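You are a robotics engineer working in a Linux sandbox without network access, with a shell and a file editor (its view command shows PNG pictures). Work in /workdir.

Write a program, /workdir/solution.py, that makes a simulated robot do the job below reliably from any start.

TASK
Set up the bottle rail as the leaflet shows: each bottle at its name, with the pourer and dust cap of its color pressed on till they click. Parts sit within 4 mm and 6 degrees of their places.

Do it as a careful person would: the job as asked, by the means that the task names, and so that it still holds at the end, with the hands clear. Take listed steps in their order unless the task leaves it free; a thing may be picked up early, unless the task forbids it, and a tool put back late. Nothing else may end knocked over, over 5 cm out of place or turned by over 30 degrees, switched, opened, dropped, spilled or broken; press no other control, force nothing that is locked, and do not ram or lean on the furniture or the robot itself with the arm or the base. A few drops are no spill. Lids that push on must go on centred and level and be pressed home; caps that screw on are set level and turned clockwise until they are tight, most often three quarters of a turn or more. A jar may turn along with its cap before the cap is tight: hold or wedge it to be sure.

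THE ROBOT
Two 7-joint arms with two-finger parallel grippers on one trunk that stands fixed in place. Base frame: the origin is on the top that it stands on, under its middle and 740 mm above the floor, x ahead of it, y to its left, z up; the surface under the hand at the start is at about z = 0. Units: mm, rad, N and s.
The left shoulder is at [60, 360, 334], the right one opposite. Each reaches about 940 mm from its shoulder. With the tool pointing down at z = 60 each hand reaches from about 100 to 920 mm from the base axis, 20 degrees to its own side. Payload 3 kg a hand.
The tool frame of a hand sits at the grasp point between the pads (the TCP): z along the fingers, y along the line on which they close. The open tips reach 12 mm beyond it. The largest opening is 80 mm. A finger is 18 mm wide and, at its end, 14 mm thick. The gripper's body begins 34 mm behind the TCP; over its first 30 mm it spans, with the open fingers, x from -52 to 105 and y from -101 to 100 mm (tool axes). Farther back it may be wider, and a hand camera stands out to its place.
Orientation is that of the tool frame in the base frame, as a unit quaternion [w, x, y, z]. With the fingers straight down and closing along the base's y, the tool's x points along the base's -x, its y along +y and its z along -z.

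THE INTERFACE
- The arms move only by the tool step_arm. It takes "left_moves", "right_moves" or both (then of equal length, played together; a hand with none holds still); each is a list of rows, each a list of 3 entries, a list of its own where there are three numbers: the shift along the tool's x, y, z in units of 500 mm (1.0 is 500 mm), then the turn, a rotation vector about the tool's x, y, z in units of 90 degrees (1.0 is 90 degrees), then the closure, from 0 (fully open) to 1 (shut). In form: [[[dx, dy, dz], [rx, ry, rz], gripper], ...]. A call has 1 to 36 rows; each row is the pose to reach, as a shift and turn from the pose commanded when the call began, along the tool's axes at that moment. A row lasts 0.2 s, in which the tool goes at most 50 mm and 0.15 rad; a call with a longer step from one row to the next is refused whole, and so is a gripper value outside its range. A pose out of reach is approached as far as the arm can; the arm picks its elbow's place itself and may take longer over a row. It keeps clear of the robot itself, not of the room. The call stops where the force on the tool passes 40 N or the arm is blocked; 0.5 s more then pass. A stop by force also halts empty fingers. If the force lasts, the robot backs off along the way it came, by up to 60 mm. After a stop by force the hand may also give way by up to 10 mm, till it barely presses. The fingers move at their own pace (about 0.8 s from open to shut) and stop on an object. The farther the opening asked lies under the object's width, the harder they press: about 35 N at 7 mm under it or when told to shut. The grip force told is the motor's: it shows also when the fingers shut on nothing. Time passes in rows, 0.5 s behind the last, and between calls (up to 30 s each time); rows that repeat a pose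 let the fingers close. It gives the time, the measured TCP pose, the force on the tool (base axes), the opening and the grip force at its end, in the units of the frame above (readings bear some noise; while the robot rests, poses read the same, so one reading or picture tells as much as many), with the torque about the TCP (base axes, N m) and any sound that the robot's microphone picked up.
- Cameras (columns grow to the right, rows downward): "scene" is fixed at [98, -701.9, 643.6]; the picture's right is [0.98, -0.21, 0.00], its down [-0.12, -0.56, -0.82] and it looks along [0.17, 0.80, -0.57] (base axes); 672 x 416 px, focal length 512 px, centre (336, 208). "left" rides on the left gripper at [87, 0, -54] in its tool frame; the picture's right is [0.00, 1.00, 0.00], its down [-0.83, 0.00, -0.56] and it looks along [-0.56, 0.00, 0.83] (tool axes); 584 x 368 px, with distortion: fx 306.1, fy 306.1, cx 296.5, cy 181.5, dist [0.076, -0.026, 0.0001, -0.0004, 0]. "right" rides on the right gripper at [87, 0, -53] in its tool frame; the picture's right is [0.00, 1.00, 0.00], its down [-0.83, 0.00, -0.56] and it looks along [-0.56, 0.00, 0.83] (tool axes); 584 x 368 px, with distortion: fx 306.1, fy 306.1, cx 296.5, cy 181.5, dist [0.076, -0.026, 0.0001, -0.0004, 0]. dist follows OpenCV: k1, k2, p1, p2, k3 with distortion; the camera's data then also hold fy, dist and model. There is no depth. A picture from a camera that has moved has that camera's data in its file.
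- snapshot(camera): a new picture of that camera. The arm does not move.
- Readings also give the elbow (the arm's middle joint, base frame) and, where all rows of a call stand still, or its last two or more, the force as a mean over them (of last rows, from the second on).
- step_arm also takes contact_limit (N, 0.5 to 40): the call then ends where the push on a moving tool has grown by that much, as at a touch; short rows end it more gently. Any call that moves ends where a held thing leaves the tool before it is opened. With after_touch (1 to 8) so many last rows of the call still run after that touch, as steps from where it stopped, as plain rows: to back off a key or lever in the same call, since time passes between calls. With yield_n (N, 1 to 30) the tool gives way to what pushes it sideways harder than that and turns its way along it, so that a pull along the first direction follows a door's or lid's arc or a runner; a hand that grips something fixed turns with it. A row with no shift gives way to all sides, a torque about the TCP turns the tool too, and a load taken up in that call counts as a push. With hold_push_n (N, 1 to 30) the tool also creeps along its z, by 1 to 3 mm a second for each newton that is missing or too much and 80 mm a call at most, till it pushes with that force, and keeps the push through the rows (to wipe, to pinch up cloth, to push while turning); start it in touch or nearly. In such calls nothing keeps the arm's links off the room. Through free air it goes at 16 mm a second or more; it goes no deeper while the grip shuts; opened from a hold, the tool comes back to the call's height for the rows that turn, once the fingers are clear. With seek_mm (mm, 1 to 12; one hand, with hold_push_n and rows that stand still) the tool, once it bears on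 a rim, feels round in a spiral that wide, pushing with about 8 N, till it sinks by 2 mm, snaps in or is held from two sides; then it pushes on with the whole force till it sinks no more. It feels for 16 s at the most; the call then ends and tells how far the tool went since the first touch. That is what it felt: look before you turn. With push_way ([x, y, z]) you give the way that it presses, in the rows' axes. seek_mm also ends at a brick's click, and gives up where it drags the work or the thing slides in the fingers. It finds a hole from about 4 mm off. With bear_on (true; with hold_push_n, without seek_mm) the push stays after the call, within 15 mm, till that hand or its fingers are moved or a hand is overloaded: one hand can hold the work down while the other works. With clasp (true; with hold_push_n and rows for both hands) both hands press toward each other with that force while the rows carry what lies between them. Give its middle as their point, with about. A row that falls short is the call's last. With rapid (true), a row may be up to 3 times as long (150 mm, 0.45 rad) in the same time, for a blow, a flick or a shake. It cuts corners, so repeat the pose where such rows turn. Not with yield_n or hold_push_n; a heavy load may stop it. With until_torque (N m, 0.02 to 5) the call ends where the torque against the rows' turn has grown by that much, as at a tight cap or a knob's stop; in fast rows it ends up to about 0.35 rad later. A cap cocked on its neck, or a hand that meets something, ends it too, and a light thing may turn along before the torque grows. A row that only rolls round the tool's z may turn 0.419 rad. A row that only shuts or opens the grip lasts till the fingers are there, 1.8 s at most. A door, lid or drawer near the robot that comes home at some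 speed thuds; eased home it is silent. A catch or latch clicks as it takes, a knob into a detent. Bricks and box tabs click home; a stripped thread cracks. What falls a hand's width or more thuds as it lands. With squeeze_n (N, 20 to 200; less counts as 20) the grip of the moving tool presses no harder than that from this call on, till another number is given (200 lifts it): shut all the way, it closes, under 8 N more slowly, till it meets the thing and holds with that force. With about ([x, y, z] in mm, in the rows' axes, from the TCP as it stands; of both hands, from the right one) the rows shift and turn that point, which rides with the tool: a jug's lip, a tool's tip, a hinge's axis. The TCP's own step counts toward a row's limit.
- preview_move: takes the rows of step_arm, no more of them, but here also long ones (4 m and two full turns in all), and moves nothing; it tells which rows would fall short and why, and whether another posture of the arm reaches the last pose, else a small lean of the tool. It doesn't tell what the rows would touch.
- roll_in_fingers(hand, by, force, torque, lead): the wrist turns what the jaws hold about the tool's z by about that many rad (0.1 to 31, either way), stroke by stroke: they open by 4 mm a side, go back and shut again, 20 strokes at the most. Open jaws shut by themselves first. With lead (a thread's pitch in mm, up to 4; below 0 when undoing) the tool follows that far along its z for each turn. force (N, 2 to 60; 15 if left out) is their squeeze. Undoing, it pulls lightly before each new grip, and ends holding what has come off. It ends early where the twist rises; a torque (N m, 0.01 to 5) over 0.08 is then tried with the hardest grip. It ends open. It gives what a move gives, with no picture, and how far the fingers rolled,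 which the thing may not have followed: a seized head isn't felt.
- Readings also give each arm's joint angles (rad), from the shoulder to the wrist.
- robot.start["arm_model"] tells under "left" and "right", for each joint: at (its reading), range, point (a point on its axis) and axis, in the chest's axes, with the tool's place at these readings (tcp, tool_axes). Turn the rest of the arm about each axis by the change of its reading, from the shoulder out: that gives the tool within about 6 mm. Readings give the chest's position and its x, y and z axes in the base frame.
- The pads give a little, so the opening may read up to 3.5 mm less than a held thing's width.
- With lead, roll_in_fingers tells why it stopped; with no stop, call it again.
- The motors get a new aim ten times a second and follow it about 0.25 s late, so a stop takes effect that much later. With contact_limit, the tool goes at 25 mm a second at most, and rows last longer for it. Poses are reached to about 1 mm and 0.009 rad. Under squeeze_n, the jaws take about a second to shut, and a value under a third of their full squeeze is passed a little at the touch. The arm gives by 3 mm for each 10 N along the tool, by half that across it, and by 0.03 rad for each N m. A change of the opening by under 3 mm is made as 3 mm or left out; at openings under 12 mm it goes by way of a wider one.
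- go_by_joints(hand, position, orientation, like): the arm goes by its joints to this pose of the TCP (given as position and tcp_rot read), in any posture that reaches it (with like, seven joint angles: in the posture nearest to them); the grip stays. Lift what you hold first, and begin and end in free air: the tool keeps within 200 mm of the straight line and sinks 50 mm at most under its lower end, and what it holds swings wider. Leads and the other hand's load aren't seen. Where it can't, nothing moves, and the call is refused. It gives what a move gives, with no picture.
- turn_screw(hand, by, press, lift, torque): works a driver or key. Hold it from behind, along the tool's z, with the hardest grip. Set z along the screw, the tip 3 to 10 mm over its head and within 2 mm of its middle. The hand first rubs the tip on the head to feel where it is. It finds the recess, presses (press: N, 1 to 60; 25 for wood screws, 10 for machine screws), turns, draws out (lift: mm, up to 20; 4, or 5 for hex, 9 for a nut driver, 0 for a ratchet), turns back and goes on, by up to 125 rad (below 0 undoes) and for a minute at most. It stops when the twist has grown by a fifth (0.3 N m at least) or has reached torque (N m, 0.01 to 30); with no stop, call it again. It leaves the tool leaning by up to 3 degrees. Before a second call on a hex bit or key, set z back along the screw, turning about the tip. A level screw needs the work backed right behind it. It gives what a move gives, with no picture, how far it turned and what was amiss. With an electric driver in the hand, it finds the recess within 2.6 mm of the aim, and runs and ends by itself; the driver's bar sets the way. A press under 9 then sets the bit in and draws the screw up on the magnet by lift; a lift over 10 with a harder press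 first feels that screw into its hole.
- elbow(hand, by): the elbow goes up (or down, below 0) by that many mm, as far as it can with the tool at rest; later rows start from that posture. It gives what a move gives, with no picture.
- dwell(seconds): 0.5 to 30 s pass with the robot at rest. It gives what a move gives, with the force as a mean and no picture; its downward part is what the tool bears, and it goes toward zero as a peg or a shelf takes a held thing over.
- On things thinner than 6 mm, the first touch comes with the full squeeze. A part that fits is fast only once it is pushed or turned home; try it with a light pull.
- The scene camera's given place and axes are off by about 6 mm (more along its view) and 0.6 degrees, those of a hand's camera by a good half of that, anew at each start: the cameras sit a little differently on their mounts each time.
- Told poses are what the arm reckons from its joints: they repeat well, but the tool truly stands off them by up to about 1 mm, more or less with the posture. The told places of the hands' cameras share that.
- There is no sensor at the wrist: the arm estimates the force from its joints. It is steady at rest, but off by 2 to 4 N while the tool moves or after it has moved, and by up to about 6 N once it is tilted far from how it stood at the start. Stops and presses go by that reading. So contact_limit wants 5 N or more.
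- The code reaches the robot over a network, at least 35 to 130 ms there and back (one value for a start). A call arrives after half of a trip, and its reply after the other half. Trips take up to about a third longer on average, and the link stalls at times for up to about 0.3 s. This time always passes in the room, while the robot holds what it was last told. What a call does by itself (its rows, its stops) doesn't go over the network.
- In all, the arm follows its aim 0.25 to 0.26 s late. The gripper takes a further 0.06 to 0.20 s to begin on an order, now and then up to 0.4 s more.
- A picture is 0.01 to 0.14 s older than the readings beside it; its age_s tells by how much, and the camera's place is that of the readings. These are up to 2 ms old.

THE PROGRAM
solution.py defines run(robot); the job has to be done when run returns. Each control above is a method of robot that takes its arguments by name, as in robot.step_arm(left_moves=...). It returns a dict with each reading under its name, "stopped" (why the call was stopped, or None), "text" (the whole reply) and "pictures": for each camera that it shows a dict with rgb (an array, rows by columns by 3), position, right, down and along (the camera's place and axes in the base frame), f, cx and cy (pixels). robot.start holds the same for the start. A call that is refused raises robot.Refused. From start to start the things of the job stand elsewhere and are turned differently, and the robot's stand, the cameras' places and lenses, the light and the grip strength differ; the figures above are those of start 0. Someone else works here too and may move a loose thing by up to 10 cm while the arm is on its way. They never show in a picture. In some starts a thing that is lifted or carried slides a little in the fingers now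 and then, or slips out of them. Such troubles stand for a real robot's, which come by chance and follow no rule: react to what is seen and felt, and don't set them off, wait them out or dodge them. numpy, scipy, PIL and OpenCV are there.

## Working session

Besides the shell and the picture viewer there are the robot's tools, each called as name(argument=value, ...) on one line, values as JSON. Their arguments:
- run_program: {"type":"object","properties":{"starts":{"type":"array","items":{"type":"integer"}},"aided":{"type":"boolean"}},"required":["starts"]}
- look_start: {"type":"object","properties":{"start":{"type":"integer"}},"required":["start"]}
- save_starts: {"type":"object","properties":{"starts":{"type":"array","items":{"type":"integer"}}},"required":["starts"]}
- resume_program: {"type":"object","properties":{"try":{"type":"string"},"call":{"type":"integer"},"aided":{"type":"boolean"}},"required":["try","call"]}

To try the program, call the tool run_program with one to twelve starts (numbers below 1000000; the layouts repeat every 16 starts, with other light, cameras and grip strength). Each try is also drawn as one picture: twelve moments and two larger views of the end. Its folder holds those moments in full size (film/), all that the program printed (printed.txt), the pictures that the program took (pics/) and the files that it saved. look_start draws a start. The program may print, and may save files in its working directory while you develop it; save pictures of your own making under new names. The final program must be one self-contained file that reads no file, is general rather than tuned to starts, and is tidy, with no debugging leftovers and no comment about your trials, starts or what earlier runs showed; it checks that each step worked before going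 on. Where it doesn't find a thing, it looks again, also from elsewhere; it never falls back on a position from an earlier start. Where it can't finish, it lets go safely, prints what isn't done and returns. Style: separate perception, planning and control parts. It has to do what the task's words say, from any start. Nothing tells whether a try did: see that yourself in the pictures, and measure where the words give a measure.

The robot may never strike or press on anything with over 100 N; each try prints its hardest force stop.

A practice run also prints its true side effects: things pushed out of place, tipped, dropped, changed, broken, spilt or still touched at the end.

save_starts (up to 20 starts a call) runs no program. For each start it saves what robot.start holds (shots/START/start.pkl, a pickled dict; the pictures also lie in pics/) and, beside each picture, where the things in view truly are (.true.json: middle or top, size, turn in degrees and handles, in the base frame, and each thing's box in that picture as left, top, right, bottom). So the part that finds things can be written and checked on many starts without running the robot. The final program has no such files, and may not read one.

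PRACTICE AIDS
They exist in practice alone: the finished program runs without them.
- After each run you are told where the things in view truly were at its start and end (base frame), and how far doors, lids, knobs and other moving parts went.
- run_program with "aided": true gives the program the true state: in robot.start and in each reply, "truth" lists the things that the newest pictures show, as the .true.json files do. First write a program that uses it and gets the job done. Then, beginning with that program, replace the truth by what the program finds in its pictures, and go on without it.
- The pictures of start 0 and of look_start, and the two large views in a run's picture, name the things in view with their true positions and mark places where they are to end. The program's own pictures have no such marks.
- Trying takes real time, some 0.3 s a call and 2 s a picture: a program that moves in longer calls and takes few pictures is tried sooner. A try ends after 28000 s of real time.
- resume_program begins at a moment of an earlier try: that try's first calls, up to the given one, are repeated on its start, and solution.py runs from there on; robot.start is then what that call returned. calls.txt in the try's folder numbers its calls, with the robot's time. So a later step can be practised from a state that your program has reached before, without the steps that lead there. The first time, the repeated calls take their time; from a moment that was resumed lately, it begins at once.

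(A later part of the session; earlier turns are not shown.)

```bash
cd /workdir; cat src/see3.py src/see4.py
```

```text
def top_outline(size, shown_by):
    half_length, half_width, height = size[0] / 2, size[1] / 2, size[2]
    corners = np.array([(-half_length, -half_width, height), (half_length, -half_width, height),
                        (half_length, half_width, height), (-half_length, half_width, height)])
    return [straight_edge(corners[i], corners[(i + 1) % 4], (0, 0, height), shown_by,
                          int(size[i % 2] / 6)) for i in range(4)]


def rail_outline():
    return top_outline(RAIL_SIZE, "pale") + [
        round_edge(np.array([offset, 0.0, RAIL_SIZE[2]]), WELL_RADIUS, "bright", 32, hole=True)
        for offset in WELL_OFFSETS]


def leaflet_outline(up_to):
    """The foot of the leaflet's front, and its two leaning sides up to that height."""
    half_width, half_depth, height = LEAFLET_SIZE[0] / 2, LEAFLET_SIZE[1] / 2, LEAFLET_SIZE[2]
    left, right = np.array([-half_width, -half_depth, 0]), np.array([half_width, -half_depth, 0])
    rise, inside = np.array([0, half_depth * up_to / height, up_to]), (0, -half_depth / 2, height / 2)
    return [straight_edge(start, end, inside, "pale", int(np.linalg.norm(end - start) / 6))
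            for start, end in ((left, right), (left, left + rise), (right, right + rise))]


def search_table(pictures, outline, height, full_turn, count=5):
    """The poses on the table at which a level outline at that height meets edges best."""
    cell = 4.0
    xs, ys = np.arange(-80, 880, cell), np.arange(-760, 840, cell)
    grid = np.stack(np.meshgrid(xs, ys, [height], indexing="ij"), -1)[:, :, 0]
    falls = {edge.shown_by: np.zeros(grid.shape[:2], complex) for edge in outline}
    views = np.zeros(grid.shape[:2])
    for picture in pictures:
        pixels = picture.project(grid)
        seen = cv2.erode(np.uint8(picture.sample("open", pixels) > 0.99), np.ones((5, 5)))
        views += seen
        for name in falls:
            along_x, along_y = np.gradient(cv2.GaussianBlur(picture.sample(name, pixels), (0, 0), 1.0))
            fall = -(along_x + 1j * along_y)
            falls[name] += seen * fall / (np.abs(fall) + 0.03)
    spectra = {name: np.fft.fft2(fall / np.maximum(views, 1)) for name, fall in falls.items()}

    best, best_angle = np.full(views.shape, -np.inf), np.zeros(views.shape)
    for angle in np.arange(0, 2 * np.pi if full_turn else np.pi, 0.045):
        stamps = {name: np.zeros(views.shape, complex) for name in falls}
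        for edge in outline:
            normals = np.cross(edge.tangents, UP)
            normals *= np.sign(((edge.points - edge.inside) * normals).sum(axis=1, keepdims=True))
            cells = np.round(edge.points @ turn_z(angle).T / cell).astype(int)
            np.add.at(stamps[edge.shown_by], (cells[:, 0], cells[:, 1]),
                      (normals[:, 0] + 1j * normals[:, 1]) * np.exp(1j * angle))
        score = np.fft.ifft2(sum(spectra[name] * np.fft.fft2(stamps[name]).conj() for name in falls)).real
        best_angle[score > best] = angle
        best = np.maximum(best, score)

    poses = []
    for _ in range(count):
        peak = np.unravel_index(best.argmax(), best.shape)
        poses.append(Pose(grid[peak] * [1, 1, 0], turn_z(best_angle[peak])))
        best[np.linalg.norm(grid - grid[peak], axis=-1) < 30] = -np.inf
    return poses


def fit_fixture(pictures, pose, outline, reaches):
    def place(values):
        return Pose(pose.position + [values[0], values[1], 0], pose.rotation @ turn_z(values[2]))

    return fit_outline(pictures, place, lambda *_: outline, [20, 20, 0.1], reaches)


def find_fixture(pictures, name):
    """The best fit of the rail, the drying block or the leaflet."""
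    if name == "leaflet":
        guesses = search_table(pictures, leaflet_outline(25), 0.0, True)
        outline, reaches = leaflet_outline(150), (20, 10, 5, 3)
    else:
        outline = rail_outline() if name == "rail" else top_outline(BLOCK_SIZE, "bright")
        guesses, reaches = search_table(pictures, outline, outline[0].points[0, 2], False), (5, 3, 2)
    return max((fit_fixture(pictures, guess, outline, reaches) for guess in guesses),
               key=lambda fit: fit.support * np.sqrt(fit.points))


def read_plates(pictures, rail):
    """The colours of the name plates in the order of the wells, or None if they weren't seen."""
    spots = np.array([(x, 0.0, z) for x in np.linspace(-26, 26, 7) for z in (19, 27, 35)])
    for side in (-1.0, 1.0):
        shades, weights = np.zeros((4, 4)), np.full((4, 1), 1e-6)
        for well, offset in enumerate(WELL_OFFSETS):
            points = rail.to_base(spots + [offset, side * RAIL_SIZE[1] / 2, 0])
            for picture in pictures:
                facing = unit(picture.camera.position - points[0]) @ rail.rotation[:, 1] * side
                pixels = picture.project(points[picture.shows(points)])
                if facing > 0.2 and len(pixels):
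                    shades[well] += [facing * picture.sample(colour, pixels).sum() for colour in COLOURS]
                    weights[well] += facing * len(pixels)
        shades /= weights
        wells, ranked = shades.argmax(axis=0), np.sort(shades, axis=0)
        if weights.min() > 2 and len(set(wells)) == 4 and (ranked[-1] - ranked[-2]).min() > 0.15:
            return [COLOURS[index] for index in np.argsort(wells)]
    return None


def bottle_outline(part, picture):
    """The near half of a bottle's label, and the ring of its rim, which looks dark from above."""
    eye, top = part.pose.to_local(picture.camera.position), RIM_HEIGHT * UP
    radius, edges = part.shape.radius_at(part.shape.middle), []
    if unit(eye - top)[2] > 0.25:
        edges += [round_edge(top, RIM_RADII[0], "dark", 24, hole=True), round_edge(top, RIM_RADII[1], "dark", 24)]
    for height in LABEL:
        ring = round_edge(height * UP, radius, part.colour, 48)
        near = (unit(eye - ring.points) * ring.points * [1, 1, 0]).sum(axis=1) / radius > 0.15
        points = ring.points[near]
        edges.append(Edge(points, ring.tangents[near], points + (np.mean(LABEL) - height) * UP, part.colour))
    distance = np.hypot(*eye[:2])
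    if distance > 2 * radius:
        for side in (-1, 1):
            foot = radius * direction(np.arctan2(eye[1], eye[0]) + side * np.arccos(radius / distance))
            edges.append(straight_edge(foot + LABEL[0] * UP, foot + LABEL[1] * UP, np.mean(LABEL) * UP, part.colour, 12))
    return [edge for edge in edges if len(edge.points)]


def part_outline(part, picture):
    """The visible outline of a part's coloured and dark pieces."""
    if part.kind == "bottle":
        return bottle_outline(part, picture)
    hulls = []
    for points in part.shape.rings:
        pixels = picture.project(part.pose.to_base(points))
        order = cv2.convexHull(pixels.astype(np.float32), returnPoints=False)[:, 0]
        order = np.r_[order, order[0]]
        hulls.append((points[order], pixels[order]))
    eye, pieces = part.pose.to_local(picture.camera.position), {}
    for index, ((shown_by, profile), (points, pixels)) in enumerate(zip(part.shape.bands, hulls)):
        if shown_by is None:
            continue
        way = np.r_[0, np.cumsum(np.linalg.norm(np.diff(pixels, axis=0), axis=1))]
        stations = np.linspace(0, way[-1], int(np.clip(way[-1] / 2, 8, 70)), endpoint=False)
        here, ahead = (np.stack([np.interp((stations + lead) % way[-1], way, column) for column in points.T], 1)
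                       for lead in (0.0, 0.5))
        spots = picture.project(part.pose.to_base(here))
        keep = np.ones(len(here), bool)
        for other, (other_shown_by, other_profile) in enumerate(part.shape.bands):
            joint = other_profile[0][0] if other > index else other_profile[-1][0]
            in_front = (eye[2] > joint) == (other > index)
            if other != index and (in_front or other_shown_by == shown_by):
                keep &= depth_inside(hulls[other][1], spots) < (-1.0 if other_shown_by != shown_by else 0.0)
        inside = np.tile(np.mean([profile[0][0], profile[-1][0]]) * UP, (len(here), 1))
        pieces.setdefault(shown_by, []).append((here[keep], unit(ahead - here + 1e-9)[keep], inside[keep]))
    edges = [Edge(*map(np.concatenate, zip(*arrays)), part.colour if shown_by == "colour" else shown_by)
             for shown_by, arrays in pieces.items()]
    if part.kind == "cap" and eye[2] < -(eye @ eye) / 1000:
        edges.append(round_edge(np.zeros(3), CAP_BORE / 2, "bright", 24, hole=True))
    return [edge for edge in edges if len(edge.points)]


def depth_inside(polygon, pixels):
    """How far pixels lie inside a closed convex polygon as cv2.convexHull orders it."""
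    inward = unit(np.diff(polygon, axis=0)[:, ::-1] * [-1.0, 1.0] + 1e-9)
    return (pixels @ inward.T - (polygon[:-1] * inward).sum(axis=1)).min(axis=1)


def fit_part(pictures, part, axes, spread, reaches):
    """Shifts and turns a part, along and about the given axes, till its outline fits."""
    def place(values):
        turn = turn_by(axes @ values[3:])
        return Pose(part.middle + axes @ values[:3] + turn @ (part.pose.position - part.middle),
                    turn @ part.pose.rotation)

    pictures = [picture for picture in pictures
                if picture.shows([part.middle, part.point(0), part.point(part.shape.length)]).any()]
    fit = fit_outline(pictures, place, lambda pose, picture: part_outline(part.at(pose), picture),
                      spread, reaches)
    return replace(part, pose=fit.pose, score=fit.support * min(fit.points / 25, 1.0))


def reaches_for(picture, part, millimetres):
    """Narrowing search widths in pixels, for a part that may be so far from its supposed place."""
    reach = np.clip(millimetres * picture.focal[0] / np.linalg.norm(part.middle - picture.camera.position), 3, 24)
    return reach, reach / 2, max(reach / 4, 2), 2


def fit_resting(pictures, part, reaches):
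    spread = [10, 10, 0.5, 0.005, 0.005, 1e-4] if part.standing else [10, 10, 0.5, 1e-4, 0.03, 0.3]
    return fit_part(pictures, part, turn_z(part.azimuth), spread, reaches)


def colour_spots(picture, colour):
    """The middle pixel and the area of each patch of that colour."""
    patches = cv2.morphologyEx(np.uint8((picture.maps[colour] > 0.55) & (picture.maps["open"] > 0)),
                               cv2.MORPH_CLOSE, np.ones((3, 3)))
    _, _, statistics, middles = cv2.connectedComponentsWithStats(patches)
    return [(middle, row[4]) for middle, row in zip(middles[1:], statistics[1:]) if row[4] >= 25]


def first_glance(picture, part):
    """A quick measure of how well a guessed part covers its colours in the picture."""
    score = 0.0
    for shown_by, profile in part.shape.bands:
        if shown_by:
            heights = np.linspace(profile[0][0], profile[-1][0], 5)
            pixels = picture.project(part.point(heights[:, None]))
            score += picture.sample(part.colour if shown_by == "colour" else shown_by, pixels).clip(0, 1).mean()
    return score


def guesses_at(picture, kind, colour, pixel, area):
    """The ways in which a part of that kind could rest so as to show as this patch."""
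    guesses = []
    for elevation, height in SHAPES[kind].rests:
        middle = picture.on_plane(pixel, height)
        scale = picture.focal[0] / picture.camera.to_local(middle)[2]
        least, most = SHAPES[kind].patch
        if not least < area / scale ** 2 < most:
            continue
        if kind == "bottle":
            middle += 18 * unit((middle - picture.camera.position) * [1, 1, 0])
        if elevation == STANDING:
            guesses.append(resting(kind, colour, middle, 0.0, elevation))
            continue
        turned = [resting(kind, colour, middle, azimuth, elevation) for azimuth in np.arange(24) * np.pi / 12]
        scores = np.array([first_glance(picture, part) for part in turned])
        best = int((scores + (np.roll(scores, 1) + np.roll(scores, -1)) / 2).argmax())
        guesses += [turned[best]] + ([turned[best - 12]] if kind == "cap" else [])
    return guesses


def sightings(picture, kind, colour, allowed):
    """All the places where the picture shows something like such a part."""
    for pixel, area in colour_spots(picture, colour):
        guesses = [part for part in guesses_at(picture, kind, colour, pixel, area) if allowed(part)]
        if guesses:
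            reaches = reaches_for(picture, guesses[0], 14 if kind == "bottle" else 5)
            yield max((fit_resting([picture], part, reaches) for part in guesses), key=lambda part: part.score)
SEEN = 0.4
SEEN_WELL = 0.6


def in_sight(eye, target, tree, short_by=15.0):
    """Whether the line from the eye to the target passes clear of the tree's points."""
    length = np.linalg.norm(target - eye)
    line = target + np.arange(short_by, length, 4.0)[:, None] * (eye - target) / length
    return not np.isfinite(tree.query(line, distance_upper_bound=7.5)[0]).any()


def on_line_of_sight(picture, part, other):
    """Whether the other part covers the pixel at which this one's middle would show."""
    if picture.camera.to_local(other.middle)[2] < 20:
        return False
    hull = cv2.convexHull(picture.project(other.surface()).astype(np.float32))
    return cv2.pointPolygonTest(hull, tuple(map(float, picture.project(part.middle))), True) > -2


def tracked(picture, part):
    """Fits of a part at its last known place and, for a bottle, wherever its outline suits best."""
    starts = [part]
    if part.kind == "bottle":
        steps = np.arange(-120, 121, 4.0)
        shift = best_shift(picture, part.pose, part_outline(part, picture), lattice(steps, steps, [0.0]), 2.5)
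        starts.append(part.at(part.pose.shifted(shift)))
    return [fit_resting([picture], start, reaches_for(picture, start, 6)) for start in starts]


def find_parts(pictures, scene, wanted, within=np.inf):
    """The best sighting of each wanted (kind, colour), no farther than that from its last place."""
    fixtures = cKDTree(np.concatenate(replace(scene, block=None, parts={}).surface()))
    candidates = []
    for (kind, colour), picture in product(wanted, pictures):
        known = scene.parts.get(f"{colour} {kind}")

        def allowed(part):
            return (np.abs(part.middle[:2]).max() < 900
                    and (known is None or np.linalg.norm((part.middle - known.middle)[:2]) < within)
                    and in_sight(picture.camera.position, part.middle, fixtures))

        parts = list(sightings(picture, kind, colour, allowed))
        if known and picture.shows([known.middle])[0]:
            parts += [part for part in tracked(picture, known) if allowed(part)]
        for part in parts:
            if part.score > SEEN:
                jointly = fit_resting(pictures, part, (3, 2, 2)) if len(pictures) > 1 else part
                candidates.append((replace(jointly, score=(part.score + jointly.score) / 2), picture))

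    names, found = {f"{colour} {kind}" for kind, colour in wanted}, {}
    others = [part for name, part in scene.parts.items() if name not in names]
    for part, picture in sorted(candidates, key=lambda entry: -entry[0].score):
        rivals = [other for other in others + list(found.values()) if other.kind != part.kind or other.colour != part.colour]
        if part.score > SEEN and part.name not in found and not any(
                on_line_of_sight(picture, part, other) if other.colour == part.colour
                else part.kind == other.kind == "bottle" and np.linalg.norm(part.middle - other.middle) < 40
                for other in rivals):
            found[part.name] = part
    return found


def held_view(picture, held):
    """The picture as taken in the tool's axes. A cap lies in shade there, and is told by that too."""
    view = picture.seen_from(picture.tool.relative(picture.camera), ORIGIN)
    if held.kind == "cap":
        rgb, maps = cv2.GaussianBlur(picture.rgb, (0, 0), 0.6), view.maps
        view.maps = {**maps, held.colour: 0.35 * maps[held.colour].clip(0, 1) - rgb.min(axis=2) / 200,
                     "bright": np.log(rgb.sum(axis=2) + 30) / 1.5,
                     "open": cv2.erode(maps["open"], np.ones((9, 9)))}
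    return view


def squeezed(held, opening, more=0.0):
    """The pose of a held part, with axes that narrow a soft cap to the fingers' opening."""
    width = min(opening / CAP_WIDTH, 1.0) + more if held.kind == "cap" else 1.0
    return Pose(held.pose.position, np.diag([1.0, width, 1.0]) @ held.pose.rotation)


def fit_held(view, held, looseness):
    """Fits a held part, which can slide and turn between the pads. Returns it and the evidence for it."""
    ray = unit(held.middle - view.camera.position)
    axes = np.transpose([np.cross([0, 1, 0], ray), [0, 1, 0], ray])

    def place(values):
        moved = held.at(Pose(axes @ values[:3], turn_by([values[3], values[4], 0])).carry(held.pose))
        return squeezed(moved, view.opening, values[5])

    spread = np.array([1.0, 0.5, 0.5, 0.02, 0.025, 0.025]) * [looseness, 1, looseness, 1, looseness, 1]
    fit = fit_outline([view], place, lambda pose, _: part_outline(held.at(pose), view), spread,
                      reaches_for(view, held, 2.5))
    rotation = turn_between(held.axis, unit(fit.pose.rotation[:, 2])) @ held.pose.rotation
    found = replace(held, pose=Pose(fit.pose.position, rotation), score=fit.support * min(fit.points / 30, 1.0))
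    return found, (fit.support - SEEN) * fit.points


def measure_held(picture, held):
    """The held part in the tool's axes, as the picture shows it. It may have slid or turned."""
    view = held_view(picture, held)
    best, most = fit_held(view, held, 1)
    most = 1.1 * most + 3
    ray = unit(held.middle - view.camera.position)
    across = np.arange(-14, 14.1, 0.7)[:, None] * np.cross([0, 1, 0], ray)
    for turn, depth in product((0, -0.15, 0.15, -0.3, 0.3, -0.5, 0.5, -0.75, 0.75), (0, 5, -5, 10)):
        start = held.at(Pose(depth * ray, turn_y(turn)).carry(held.pose))
        pose = squeezed(start, view.opening)
        slide = best_shift(view, pose, part_outline(start.at(pose), view), across, 2.0)
        found, evidence = fit_held(view, start.at(start.pose.shifted(slide)), 6)
        evidence *= 1 - np.linalg.norm(found.middle - held.middle) / 200 - angle_between(found.axis, held.axis) / 8
        if evidence > most:
            best, most = found, evidence
    return best


def between_pads(picture, colour):
    """Whether that colour shows between the finger pads."""
    spots = picture.tool.to_base(lattice(np.arange(-8, 9, 2.0), [-1.0, 0.0, 1.0], np.arange(-4, 17, 2.0)))
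    return np.mean(picture.sample(colour, picture.project(spots)) > 0.3) > 0.25


def measure_seated(pictures, part):
    """A part that stands in the rail or on another, at the place where the pictures show it."""
    return fit_part(pictures, part, np.eye(3), [1.5, 1.5, 0.7, 0.003, 0.003, 1e-4], reaches_for(pictures[-1], part, 5))


def measure_rail(pictures, rail):
    return fit_fixture(pictures, rail, rail_outline(), (10, 5, 3, 2))
```

```bash
cd /workdir; cat src/kin.py src/obst.py src/plan.py
```

```text
KEEP_OFF = 27.0


class Kinematics:
    """Forward and inverse kinematics of one arm, and the balls that enclose its links."""

    # Link, centre in the link's axes (y towards the robot's middle), radius.
    LINK_BALLS = (
        (0, 0, 62, 0, 62), (0, 0, -62, 0, 62), (0, 0, 0, -70, 80),
        (1, 0, 0, 70, 72), (1, 0, 0, 140, 60),
        (2, 0, 0, 205, 60), (2, 45, 0, 265, 66), (2, 82, 52, 316, 58), (2, 82, -52, 316, 58),
        (3, -45, 0, 50, 66), (3, -82, 0, 110, 58),
        (4, 0, 5, -225, 55), (4, 0, 40, -165, 45), (4, 0, 72, -110, 40), (4, 0, 82, -55, 44),
        (4, 0, 80, 0, 52),
        (5, 0, 0, 0, 54), (5, -44, 0, 0, 52), (5, -88, 0, -40, 50), (5, -88, 0, 15, 48),
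        (6, 0, 0, -130, 52), (6, 0, 55, -130, 42), (6, 0, -55, -130, 42),
        (6, 0, 0, -66, 42), (6, 0, 42, -64, 36), (6, 0, -42, -64, 36), (6, 0, 78, -64, 36),
        (6, 0, -78, -64, 36), (6, 55, 0, -76, 20), (6, 91, 0, -55, 23), (6, -40, 0, -52, 26),
        (6, 0, 42, -10, 27), (6, 0, -42, -10, 27), (6, 0, 0, -10, 24),
    )
    MOVING_BALLS, ARM_BALLS, HAND_BALLS = slice(5, None), slice(5, -11), slice(-11, None)

    def __init__(self, model, chest):
        points, axes = np.array(model["point"]), unit(np.array(model["axis"]))
        points = np.vstack([points, model["tcp"]])
        for joint, angle in enumerate(model["at"]):
            undo = turn_by(-angle * axes[joint])
            points[joint + 1:] = (points[joint + 1:] - points[joint]) @ undo.T + points[joint]
            axes[joint + 1:] = axes[joint + 1:] @ undo.T
        self.signs = np.sign(axes.sum(axis=1))
        self.limits = np.array(model["range"])
        self.shoulder = points[0] + chest
        in_plane = np.array([1.0, 0.0, 1.0])
        self.upper = (points[3] - points[0]) * in_plane
        self.fore = (points[4] - points[3]) * in_plane
        self.wrist_offset, _, self.tool_length = points[7] - points[4]

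        balls = np.array(self.LINK_BALLS, float)
        self.ball_links = balls[:, 0].astype(int)
        self.ball_centres = balls[:, 1:4] * [1.0, -np.sign(self.shoulder[1]), 1.0]
        self.ball_radii = balls[:, 4]
        first, second = np.meshgrid(self.ball_links, self.ball_links, indexing="ij")
        in_hand = np.arange(len(balls)) >= len(balls) + self.HAND_BALLS.start
        on_forearm = (first == 4) & (self.ball_centres[:, 2:] < -100)
        self.ball_pairs = np.nonzero(((first <= 1) & (second >= 4) & ~on_forearm.T)
                                     | (((first <= 3) | on_forearm) & in_hand))
        self.pair_spans = (self.ball_radii[:, None] + self.ball_radii + 14.0 * (first <= 1))[self.ball_pairs]

    def links(self, joints):
        """Rotations (n, 7, 3, 3) and origins (n, 7, 3) of the links; the last is the tool."""
        angles = np.atleast_2d(joints) * self.signs
        rotations, rotation = [], np.eye(3)
        for joint in range(7):
            rotation = rotation @ (turn_y if joint % 2 else turn_z)(angles[:, joint])
            rotations.append(rotation)
        shoulder = np.broadcast_to(self.shoulder, (len(angles), 3))
        elbow = shoulder + rotations[2] @ self.upper
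        wrist = elbow + rotations[3] @ self.fore
        tcp = wrist + rotations[5] @ [self.wrist_offset, 0.0, self.tool_length]
        return np.stack(rotations, 1), np.stack([shoulder] * 3 + [elbow, wrist, wrist, tcp], 1)

    def pose(self, joints):
        rotations, origins = self.links(joints)
        return Pose(origins[0, 6], rotations[0, 6])

    def balls(self, joints):
        rotations, origins = self.links(joints)
        return origins[:, self.ball_links] + np.einsum(
            "nbij,bj->nbi", rotations[:, self.ball_links], self.ball_centres)

    def surface(self, joints):
        """Points round the links, as far out as the robot keeps its other arm."""
        spokes = np.concatenate([circle(np.sin(rise) * UP, np.cos(rise), int(1 + 18 * np.cos(rise)))
                                 for rise in np.radians(np.arange(-80, 81, 20))])
        balls = self.balls(joints)[0, :, None] + (self.ball_radii[:, None, None] + KEEP_OFF) * spokes
        return balls.reshape(-1, 3)

    def self_clearance(self, balls):
        first, second = self.ball_pairs
        return (np.linalg.norm(balls[:, first] - balls[:, second], axis=-1) - self.pair_spans).min(axis=1)

    def limit_margin(self, joints):
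        return np.minimum(joints - self.limits[:, 0], self.limits[:, 1] - joints).min(axis=-1)

    def postures(self, pose, last_joint=None):
        """Joint angles (n, 7) within the limits that reach the pose, over the last joint's range."""
        if last_joint is None:
            last_joint = np.arange(*self.limits[6], 0.08)
        q7 = np.tile(last_joint * self.signs[6], 4)
        wrist_side = np.repeat([1.0, 1.0, -1.0, -1.0], len(last_joint))
        shoulder_side = np.repeat([1.0, -1.0, 1.0, -1.0], len(last_joint))
        link6 = pose.rotation @ turn_z(-q7)
        reach = pose.position - link6 @ [self.wrist_offset, 0.0, self.tool_length] - self.shoulder
        upper, fore = np.linalg.norm(self.upper), np.linalg.norm(self.fore)
        with np.errstate(invalid="ignore"):
            q4 = (np.arccos(((reach ** 2).sum(1) - upper ** 2 - fore ** 2) / (2 * upper * fore))
                  + np.arctan2(self.upper[0], self.upper[2]) - np.arctan2(self.fore[0], self.fore[2]))
            in4 = turn_y(-q4) @ self.upper + self.fore
            in6 = np.einsum("nji,nj->ni", link6, reach)
            q6 = (wrist_side * np.arccos(in4[:, 2] / np.hypot(in6[:, 0], in6[:, 2]))
                  - np.arctan2(in6[:, 0], in6[:, 2]))
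            in5 = np.einsum("nij,nj->ni", turn_y(q6), in6)
            q5 = np.arctan2(in4[:, 1], in4[:, 0]) - np.arctan2(in5[:, 1], in5[:, 0])
            link3 = link6 @ turn_y(-q6) @ turn_z(-q5) @ turn_y(-q4)
            q2 = shoulder_side * np.arccos(np.clip(link3[:, 2, 2], -1.0, 1.0))
            q1 = np.arctan2(shoulder_side * link3[:, 1, 2], shoulder_side * link3[:, 0, 2])
            q3 = np.arctan2(shoulder_side * link3[:, 2, 1], -shoulder_side * link3[:, 2, 0])
            joints = np.stack([q1, q2, q3, q4, q5, q6, q7], 1) * self.signs
            middle = self.limits.mean(axis=1)
            joints = (joints - middle + np.pi) % (2 * np.pi) - np.pi + middle
            return joints[self.limit_margin(joints) > 0]

    def follow(self, joints, poses):
        """Postures (n, m, 7) that go from n postures through m near poses with the least motion."""
        joints, track = np.array(joints, float, ndmin=2), []
        for pose in poses:
            for _ in range(3):
                rotations, origins = self.links(joints)
                axes = np.stack([rotations[:, j, :, 1 if j % 2 else 2] for j in range(7)], 1)
                axes *= self.signs[:, None]
                levers = (origins[:, 6:] - origins) / 300.0
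                jacobian = np.concatenate([np.cross(axes, levers), axes], -1)
                rest = pose.rotation @ rotations[:, 6].transpose(0, 2, 1)
                error = np.c_[(pose.position - origins[:, 6]) / 300.0,
                              Rotation.from_matrix(rest).as_rotvec()]
                damped = jacobian.transpose(0, 2, 1) @ jacobian + 1e-3 * np.eye(6)
                step = (jacobian @ np.linalg.solve(damped, error[..., None]))[..., 0]
                joints = joints + np.clip(step, -0.5, 0.5)
            missed = np.linalg.norm(self.links(joints)[1][:, 6] - pose.position, axis=1) > 2.0
            track.append(np.where(missed[:, None], 9.0, joints))
        return np.stack(track, 1)
class Obstacles:
    """What an arm has to keep off: points on the things, a floor and the two walls."""

    BACK_WALL, LEFT_WALL = 750.0, 790.0

    def __init__(self, points, floor=0.0):
        self.points, self.floor = np.concatenate(points), floor
        self.tree = cKDTree(self.points)

    def room_clearance(self, points):
        return np.minimum(points[..., 2] - self.floor, np.minimum(self.BACK_WALL - points[..., 0],
                                                                  self.LEFT_WALL - points[..., 1]))

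    def ball_clearance(self, centres, radii):
        """The least gap of each set of balls (..., b, 3)."""
        distances = self.tree.query(centres, distance_upper_bound=150)[0]
        return (np.minimum(distances, self.room_clearance(centres)) - radii).min(axis=-1)

    def box_clearance(self, poses, boxes):
        """The least gap of boxes in the tool's axes, over the poses."""
        boxes, least = np.array(boxes, float), 40.0
        low, high = boxes[:, 0].min(axis=0) - least, boxes[:, 1].max(axis=0) + least
        near = self.points[np.linalg.norm(self.points[:, :2] - poses[0].position[:2], axis=1) < 300]
        local = np.concatenate([pose.to_local(near) for pose in poses])
        local = local[((local > low) & (local < high)).all(axis=1), None]
        beyond = np.maximum(boxes[:, 0] - local, local - boxes[:, 1])
        gaps = np.linalg.norm(np.maximum(beyond, 0), axis=-1) + np.minimum(beyond.max(axis=-1), 0)
        return float(gaps.min(initial=least))

    def body_clearance(self, poses):
        corners = np.concatenate([box_corners(box) for box in HAND_BOXES])
        room = min(self.room_clearance(pose.to_base(corners)).min() for pose in (poses[0], poses[-1]))
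        return min(self.box_clearance(poses, HAND_BOXES), float(room))


def stand_surface(shoulders):
    """Points round the robot's mast, which leans backward, and round the feet of its arms."""
    points = [circle(np.array([-0.15 * height, 0, height]), 60 if height < 135 else 32, 18)
              for height in range(0, 800, 15)]
    for shoulder in shoulders:
        foot = shoulder * [1, 1, 0]
        points += [circle(foot + height * UP, np.interp(height, (65, 110), (98, 80)), 72)
                   for height in range(0, 250, 8)]
        points.append(box_surface((120, 190, 70), 15) + foot - [100, 0, 0])
    return np.concatenate(points)
# For each kind: the heights at which the fingers may hold it with what each costs, and the leans.
GRASP_HEIGHTS = {"bottle": {143: 0.0}, "pourer": {30: 0.0, 38: 0.3, 51: 1.5}, "cap": {19: 0.0}}
GRASP_LEANS = {
    "bottle": (0, 15, -15, 30, -30, 45, -45, 60, -60, 75),
    "pourer": (0, 15, 30, 45, -15, -30, -45),
    "cap": (0, 15, -15, -30, -38),
}
# How far a part's top may lean towards the camera, before the fingers hide the part and its seat.
MOST_BACK_SLANT = {"bottle": 0.55, "pourer": 0.8, "cap": 0.3}
FINGER_ROOM = (20.0, 13.0, 8.0, 4.5)
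LOWEST_TCP = 15.5
TRAVEL_HEIGHT = 340.0
APPROACH = 95.0
BOTTLE_TILT = 0.4
AZIMUTHS = np.radians(np.arange(0, 360, 10))


def shortfall(value, least, ample):
    """A cost that is 0 from ample up, grows to 1 at least and is infinite below that."""
    return np.where(value < least, np.inf, np.clip((ample - value) / (ample - least), 0, 1) ** 2)


def straight_line(start, end, step):
    """Poses after start, up to end, at most that many mm apart, a radian counting as 320 mm."""
    distance, angle = start.gap(end)
    count = int(max(distance, angle * 320) / step) + 1
    return [start.towards(end, (index + 1) / count) for index in range(count)]


def backed_off(pose, distance):
    return pose.shifted(-distance * pose.rotation[:, 2])


def way_up(pose):
    """Poses straight above one, the first high enough for a joint move."""
    return [pose.shifted(rise * UP) for rise in np.arange(APPROACH, max(TRAVEL_HEIGHT - pose.position[2], 130), 50)]


def width_in_fingers(held):
    """The opening that a part, given in the tool's axes, takes up."""
    points = held.surface()
    between = (np.abs(points[:, 0]) < 12) & (points[:, 2] > -7) & (points[:, 2] < 15)
    return 2 * float(np.abs(points[between, 1]).max(initial=0.0))


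def seated_pose(held, seat, rotation):
    """The tool pose, turned about as given, that stands the held part upright on the seat."""
    rotation = turn_between(rotation @ held.axis, UP) @ rotation
    return Pose(seat - rotation @ held.pose.position, rotation)


def viewing_pose(eye, target, azimuth, mount):
    """The tool pose that puts the camera at eye, looking at the target, its top towards the azimuth."""
    rotation = turn_between(-UP, unit(target - eye)) @ tool_rotation(azimuth) @ turn_z(-np.pi / 2)
    return Pose(eye, rotation).carry(mount.relative(ORIGIN))


@dataclass(frozen=True)
class Grasp:
    """A way to take a part. For one that lies, the azimuth counts from that of its axis.

    With a setback, the leaning fingers stop that much short of the axis' point at that height.
    """
    azimuth: float
    lean: float
    height: float
    setback: float = 0.0

    def pose(self, part):
        azimuth = self.azimuth + (0 if part.standing else part.azimuth)
        position = part.point(self.height) - self.setback * np.sign(self.lean) * direction(azimuth)
        position[2] = max(position[2], LOWEST_TCP)
        return Pose(position, tool_rotation(azimuth, self.lean))

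    def hold(self, part):
        """The part in the tool's axes, once it is taken."""
        return part.at(self.pose(part).relative(part.pose))

    def doubt(self, failed):
        """What it costs that grasps like this one have failed."""
        return 0.7 * sum(abs(other.lean - self.lean) < 0.1 for other in failed)


@dataclass
class Visit:
    """A goal for the tool, with the straight ways by which it comes and leaves.

    Both ways are listed from the goal outward, and may be cut short after their first pose.
    The joint waypoints lead to the outer end of the way in; posture is the arm's after leaving.
    """
    goal: Pose
    way_in: list
    way_out: list
    cost: float = 0.0
    opening: float = 80.0
    grasp: Grasp = None
    waypoints: list = None
    posture: np.ndarray = None


class Planner:
    """Plans for one arm as it stands, among the things and beside the rest of the robot."""

    def __init__(self, kinematics, joints, scene, robot_surface, held=None, barred=()):
        self.kinematics, self.joints, self.held, self.barred = kinematics, joints, held, barred
        self.scene, self.robot_surface = scene, robot_surface
        floor = 0.0 if scene.rail and scene.leaflet else LEAFLET_SIZE[2]
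        self.obstacles = Obstacles(scene.surface() + [robot_surface], floor)

    def later(self, joints, scene, held=None):
        return Planner(self.kinematics, joints, scene, self.robot_surface, held, self.barred)

    # ---- Postures and joint moves

    def posture_cost(self, joints):
        """The cost of postures (..., 7) for being near a limit, the arm itself, a thing or a barred one."""
        arm, flat = self.kinematics, joints.reshape(-1, 7)
        balls = arm.balls(flat)
        gaps = self.obstacles.ball_clearance(balls[:, arm.ARM_BALLS], arm.ball_radii[arm.ARM_BALLS])
        cost = (shortfall(arm.limit_margin(flat), 0.07, 0.45) + shortfall(arm.self_clearance(balls), 6, 45)
                + shortfall(gaps, 10, 70))
        for barred in self.barred:
            hand_away = np.linalg.norm(balls - arm.balls(barred), axis=-1)[:, arm.HAND_BALLS].max(axis=1)
            cost += 3 * (shortfall(np.linalg.norm(flat - barred, axis=1), 0.15, 0.7)
                         + shortfall(np.maximum(hand_away, 25), 25, 70))
        return cost.reshape(joints.shape[:-1])

    def clearances(self, joints):
        """For postures (n, 7): the gap of the arm and its load to the things, and to itself."""
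        arm, held = self.kinematics, self.held
        balls = arm.balls(joints)
        gaps = self.obstacles.ball_clearance(balls[:, arm.MOVING_BALLS], arm.ball_radii[arm.MOVING_BALLS])
        if held:
            rotations, origins = arm.links(joints)
            heights = np.linspace(0, held.shape.length, 6)
            centres = origins[:, 6:] + np.einsum("nij,bj->nbi", rotations[:, 6], held.point(heights[:, None]))
            gaps = np.minimum(gaps, self.obstacles.ball_clearance(centres, held.shape.radius_at(heights)))
            if held.kind == "bottle":
                gaps[(rotations[:, 6] @ held.axis)[:, 2] < np.cos(BOTTLE_TILT)] = -np.inf
        return gaps, arm.self_clearance(balls)

    def leg_is_clear(self, start, end):
        """Whether a joint move keeps its distance, which may be less only near a tight end."""
        shares = np.linspace(0, 1, 8 + int(np.abs(end - start).max() * 12))[:, None]
        joints = start + shares * (end - start)
        tcps = self.kinematics.links(joints)[1][:, 6]
        astray = np.linalg.norm(tcps - tcps[0] - shares * (tcps[-1] - tcps[0]), axis=1)
        if astray.max() > 150 or tcps[:, 2].min() < tcps[[0, -1], 2].min() - 30:
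            return False
        gaps, inner = self.clearances(joints)
        needed = np.minimum(*(gaps[end] - 3 + 0.15 * np.linalg.norm(tcps - tcps[end], axis=1) for end in (0, -1)))
        return bool((gaps > np.minimum(needed, 40)).all() and inner.min() > min(8, inner[0] - 2, inner[-1] - 2))

    def roadmap(self, end):
        """Postures with much room round them, spread along the way to end."""
        arm, random = self.kinematics, np.random.default_rng(0)
        shares = random.uniform(-0.15, 1.15, (500, 1)).clip(0, 1)
        joints = (self.joints + shares * (end - self.joints)
                  + random.normal(0, 1, (500, 7)) * random.uniform(0.1, 0.6, (500, 1)))
        if self.held and self.held.kind == "bottle":
            rotations, origins = (frames[:, 6] for frames in arm.links(joints))
            upright = Pose(origins, turn_between(rotations @ self.held.axis, UP) @ rotations)
            joints = arm.follow(joints, [upright, upright])[:, -1]
        gaps, inner = self.clearances(joints)
        return joints[(gaps > 55) & (inner > 15) & (arm.limit_margin(joints) > 0.15)][:60]

    def joint_way(self, end):
        """Postures that lead clear of everything to end, or None."""
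        if self.leg_is_clear(self.joints, end):
            return [end]
        nodes = np.vstack([end, self.joints, self.roadmap(end)])
        lengths, clear = np.linalg.norm(nodes[:, None] - nodes, axis=-1) + 0.6, set()
        for _ in range(200):
            onward = dijkstra(lengths, indices=0, return_predecessors=True)[1]
            if onward[1] < 0:
                break
            path = [1]
            while path[-1]:
                path.append(onward[path[-1]])
            for leg in zip(path, path[1:]):
                if leg not in clear and not self.leg_is_clear(*nodes[list(leg)]):
                    lengths[leg] = lengths[leg[::-1]] = 0.0
                    break
                clear.add(leg)
            else:
                return list(nodes[path[1:]])
        return None

    def along(self, postures, way):
        """How far each posture best goes along a way: the cost, the count of poses, the last posture."""
        track = self.kinematics.follow(postures, way)
        costs = np.maximum.accumulate(self.posture_cost(track), axis=1) + 0.25 * np.arange(len(way))[::-1]
        ends = costs.argmin(axis=1)
        return costs.min(axis=1), ends + 1, track[np.arange(len(track)), ends]

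    def cheapest(self, visits, limit=np.inf):
        """The visit that the arm does best, with its ways and waypoints settled, or None."""
        ranked, best = [], None
        for visit in visits:
            postures = self.kinematics.postures(visit.goal) if visit.cost < limit else []
            if len(postures):
                fixed = (visit.cost + 0.1 * np.linalg.norm(postures - self.joints, axis=1)
                         + 0.15 * np.abs(postures[:, 2]))
                own = self.posture_cost(postures)
                order = [index for index in np.argsort(fixed + own)[:30:3] if fixed[index] + own[index] < limit]
                if order:
                    ranked.append(((fixed + own)[order[0]], visit, postures[order], fixed[order], own[order]))
        for bound, visit, postures, fixed, own in sorted(ranked, key=lambda entry: entry[0])[:12]:
            if bound >= limit - 0.05:
                break
            cost_in, count_in, entries = self.along(postures, visit.way_in)
            cost_out, count_out, exits = self.along(postures, visit.way_out)
            costs = fixed + np.maximum(own, np.maximum(cost_in, cost_out))
            for index in np.argsort(costs)[:2]:
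                waypoints = costs[index] < limit and self.joint_way(entries[index])
                if waypoints:
                    limit = costs[index]
                    best = replace(visit, cost=limit, waypoints=waypoints, posture=exits[index],
                                   way_in=visit.way_in[:count_in[index]], way_out=visit.way_out[:count_out[index]])
                    break
        return best

    def plan_pose(self, poses):
        """The best visit to any one of some poses in free air."""
        costs = [float(shortfall(self.obstacles.body_clearance([pose]), 25, 60)) for pose in poses]
        return self.cheapest([Visit(pose, [pose], [pose], cost) for pose, cost in zip(poses, costs)])

    # ---- Taking and placing

    def hand_visit(self, goal, way_in, way_out, held):
        """A visit at which the fingers open round the part, costed for their room and the hand's."""
        poses = [goal] + straight_line(goal, way_in[0], 22) + straight_line(goal, way_out[0], 22)
        cost = float(shortfall(self.obstacles.body_clearance(poses), 5, 25))
        if not np.isfinite(cost):
            return Visit(goal, way_in, way_out, cost)
        openings = np.clip(width_in_fingers(held) + np.array(FINGER_ROOM), 12.5, 80)
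        gaps = np.array([self.obstacles.box_clearance(poses, finger_boxes(opening)) for opening in openings])
        costs = 0.3 * np.arange(len(openings)) + 3.5 * shortfall(gaps, -1.5, 8) ** 1.5
        opening = float(openings[costs.argmin()])

        def free(pose):
            return min(self.obstacles.body_clearance([pose]),
                       self.obstacles.box_clearance([pose], finger_boxes(opening))) > 15

        way_in, way_out = (way[:1] + list(takewhile(free, way[1:])) for way in (way_in, way_out))
        return Visit(goal, way_in, way_out, cost + float(costs.min()), opening)

    def taking(self, part, grasp):
        goal = grasp.pose(part)
        hover = backed_off(goal, APPROACH)
        way_in = [hover] + [hover.shifted(rise * UP) for rise in np.arange(50, 260 - hover.position[2], 50)]
        way_out = way_up(goal) if part.standing else way_in
        return replace(self.hand_visit(goal, way_in, way_out, grasp.hold(part)), grasp=grasp)

    def letting_go(self, goal):
        return self.hand_visit(goal, way_up(goal), way_up(goal), self.held)

    def plan_place(self, limit=np.inf):
        """The visit that puts the held part on its seat, or None."""
        seat, upright = self.scene.seat(self.held), turn_between(self.held.axis, UP)
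        goals = [seated_pose(self.held, seat, turn_z(azimuth) @ upright) for azimuth in AZIMUTHS]
        return self.cheapest([self.letting_go(goal) for goal in goals], limit)

    def plan_take(self, part, limit=np.inf, failed=()):
        """The visit that takes the part so that it can then be put on its seat, or None."""
        scene, best = self.scene.without(part), None
        beside = self.later(self.joints, scene)
        for cost, grasps in grasp_groups(part, failed):
            if cost + 0.4 >= limit:
                break
            take = self.cheapest([beside.taking(part, grasp) for grasp in grasps], limit - cost)
            place = take and self.later(take.posture, scene, take.grasp.hold(part)).plan_place(
                limit - cost - take.cost)
            if place:
                limit = cost + take.cost + place.cost
                best = replace(take, cost=limit)
        return best

    def plan_grab(self, part, limit=np.inf, failed=()):
        """The visit that takes the part in any way, a lying one even across its axis, or None."""
        beside, visits = self.later(self.joints, self.scene.without(part)), []
        for cost, grasp in loose_grasps(part):
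            cost += grasp.doubt(failed)
            if cost < limit and fits_hand(part, grasp):
                visit = beside.taking(part, grasp)
                visits.append(replace(visit, cost=visit.cost + cost))
        return self.cheapest(visits, limit)

    def plan_put_down(self, part, limit=np.inf):
        """The visit that puts the held part down, to rest like the given one, or None."""
        return self.cheapest([self.letting_go(part.pose.carry(self.held.pose.relative(ORIGIN)))], limit)

    def plan_release(self, as_it_lay):
        """The visit that gets rid of the held part: where and as it lay, or else on a free spot."""
        visit = self.plan_put_down(as_it_lay, 3.0)
        rotations = [as_it_lay.pose.rotation @ self.held.pose.rotation.T]
        if self.held.kind != "bottle":
            rotations.append(tool_rotation(0.0))
        for rotation, spot in product(rotations, self.free_spots(as_it_lay.middle)):
            if visit:
                break
            height = max(-(self.held.surface() @ rotation[2]).min(), LOWEST_TCP)
            visit = self.cheapest([self.letting_go(Pose(np.r_[spot, height], turn_z(azimuth) @ rotation))
                                   for azimuth in AZIMUTHS[::2]])
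        return visit

    def way_clear(self, tool):
        """A short step that gives the hand more room, or None. From among things, only up or back."""
        now = self.clearances(self.joints)[0][0]
        steps = [tool.shifted(30 * UP), backed_off(tool, 30)]
        if now > -8:
            steps += [tool.shifted(30 * direction(azimuth)) for azimuth in AZIMUTHS[::6]]
        postures = np.array([self.kinematics.follow(self.joints, [pose])[0, 0] for pose in steps])
        gaps = np.where(self.kinematics.limit_margin(postures) > 0, self.clearances(postures)[0], -np.inf)
        gaps[0] += 10
        return steps[gaps.argmax()] if now < 30 and np.isfinite(gaps.max()) else None

    def free_spots(self, near, count=5):
        """Places on the table with much room round them, not too close to the robot."""
        spots = lattice(np.arange(230, 600, 20.0), np.arange(-450, 451, 20.0))
        low = self.obstacles.points[self.obstacles.points[:, 2] < 250, :2]
        worth = (np.minimum(cKDTree(low).query(spots)[0], 140) - 0.06 * np.linalg.norm(spots - near[:2], axis=1)
                 - 0.4 * np.maximum(310 - spots[:, 0], 0))
        for _ in range(count):
            spot = spots[worth.argmax()]
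            worth[np.linalg.norm(spots - spot, axis=1) < 90] = -np.inf
            yield spot


def plan_move_aside(part, carrier, takers):
    """Where and how turned the carrier best puts the part down, so that one of the takers can seat it."""
    best, limit = None, np.inf
    for spot in carrier.free_spots(part.middle):
        for turn in np.radians([0, 45, -45, 90, -90, 135, -135, 180]):
            position = np.r_[spot, part.pose.position[2]]
            moved = part.at(Pose(position, turn_z(turn) @ part.pose.rotation))
            put = carrier.plan_put_down(moved, min(limit, 3.0))
            for taker in takers if put else ():
                take = taker.later(taker.joints, taker.scene.with_part(moved)).plan_take(moved, min(limit, 4.0))
                if take and take.cost + put.cost < limit:
                    best, limit = moved, take.cost + put.cost
            if limit < 3.2:
                return best
        if best:
            return best
    return None


def fits_hand(part, grasp):
    return Obstacles([part.surface()]).box_clearance([grasp.pose(part)], HAND_BOXES) > 2.0


def grasp_groups(part, failed):
    """Grasps of the part, in groups that hold it alike, with what each hold costs; best first."""
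    sides, groups = [AZIMUTHS] if part.standing else [[0.0], [np.pi]], []
    for lean, azimuths, (height, cost) in product(np.radians(GRASP_LEANS[part.kind]), sides,
                                                  GRASP_HEIGHTS[part.kind].items()):
        grasps = [Grasp(azimuth, lean, height) for azimuth in azimuths]
        axis = grasps[0].hold(part).axis
        slant = np.arctan2(-axis[0], -axis[2])
        if -MOST_BACK_SLANT[part.kind] < slant < 1.75 and fits_hand(part, grasps[0]):
            cost += 0.3 * abs(lean) + 0.5 * slant ** 2 + max(-slant - 0.3, 0) + grasps[0].doubt(failed)
            groups.append((cost, grasps))
    return sorted(groups, key=lambda group: group[0])


def loose_grasps(part):
    """Grasps that will do for moving the part aside, with what each costs."""
    leans = GRASP_LEANS[part.kind] if part.standing else (0, 12, 20, -20, -35, -45)
    holds = [(height, 0.0, cost) for height, cost in GRASP_HEIGHTS[part.kind].items()]
    if part.kind == "cap":
        holds = [(16, 0.0, 0.0), (16, 8.0, 0.7)]
    for azimuth, lean, (height, setback, cost) in product(np.radians(np.arange(0, 360, 15)), np.radians(leans), holds):
        twist = 0.0 if part.standing else np.arcsin(abs(np.sin(azimuth)))
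        if twist < 0.6 or part.kind == "cap":
            yield cost + abs(np.sin(2 * twist)) + twist + 0.3 * abs(lean), Grasp(azimuth, lean, height, setback)
```

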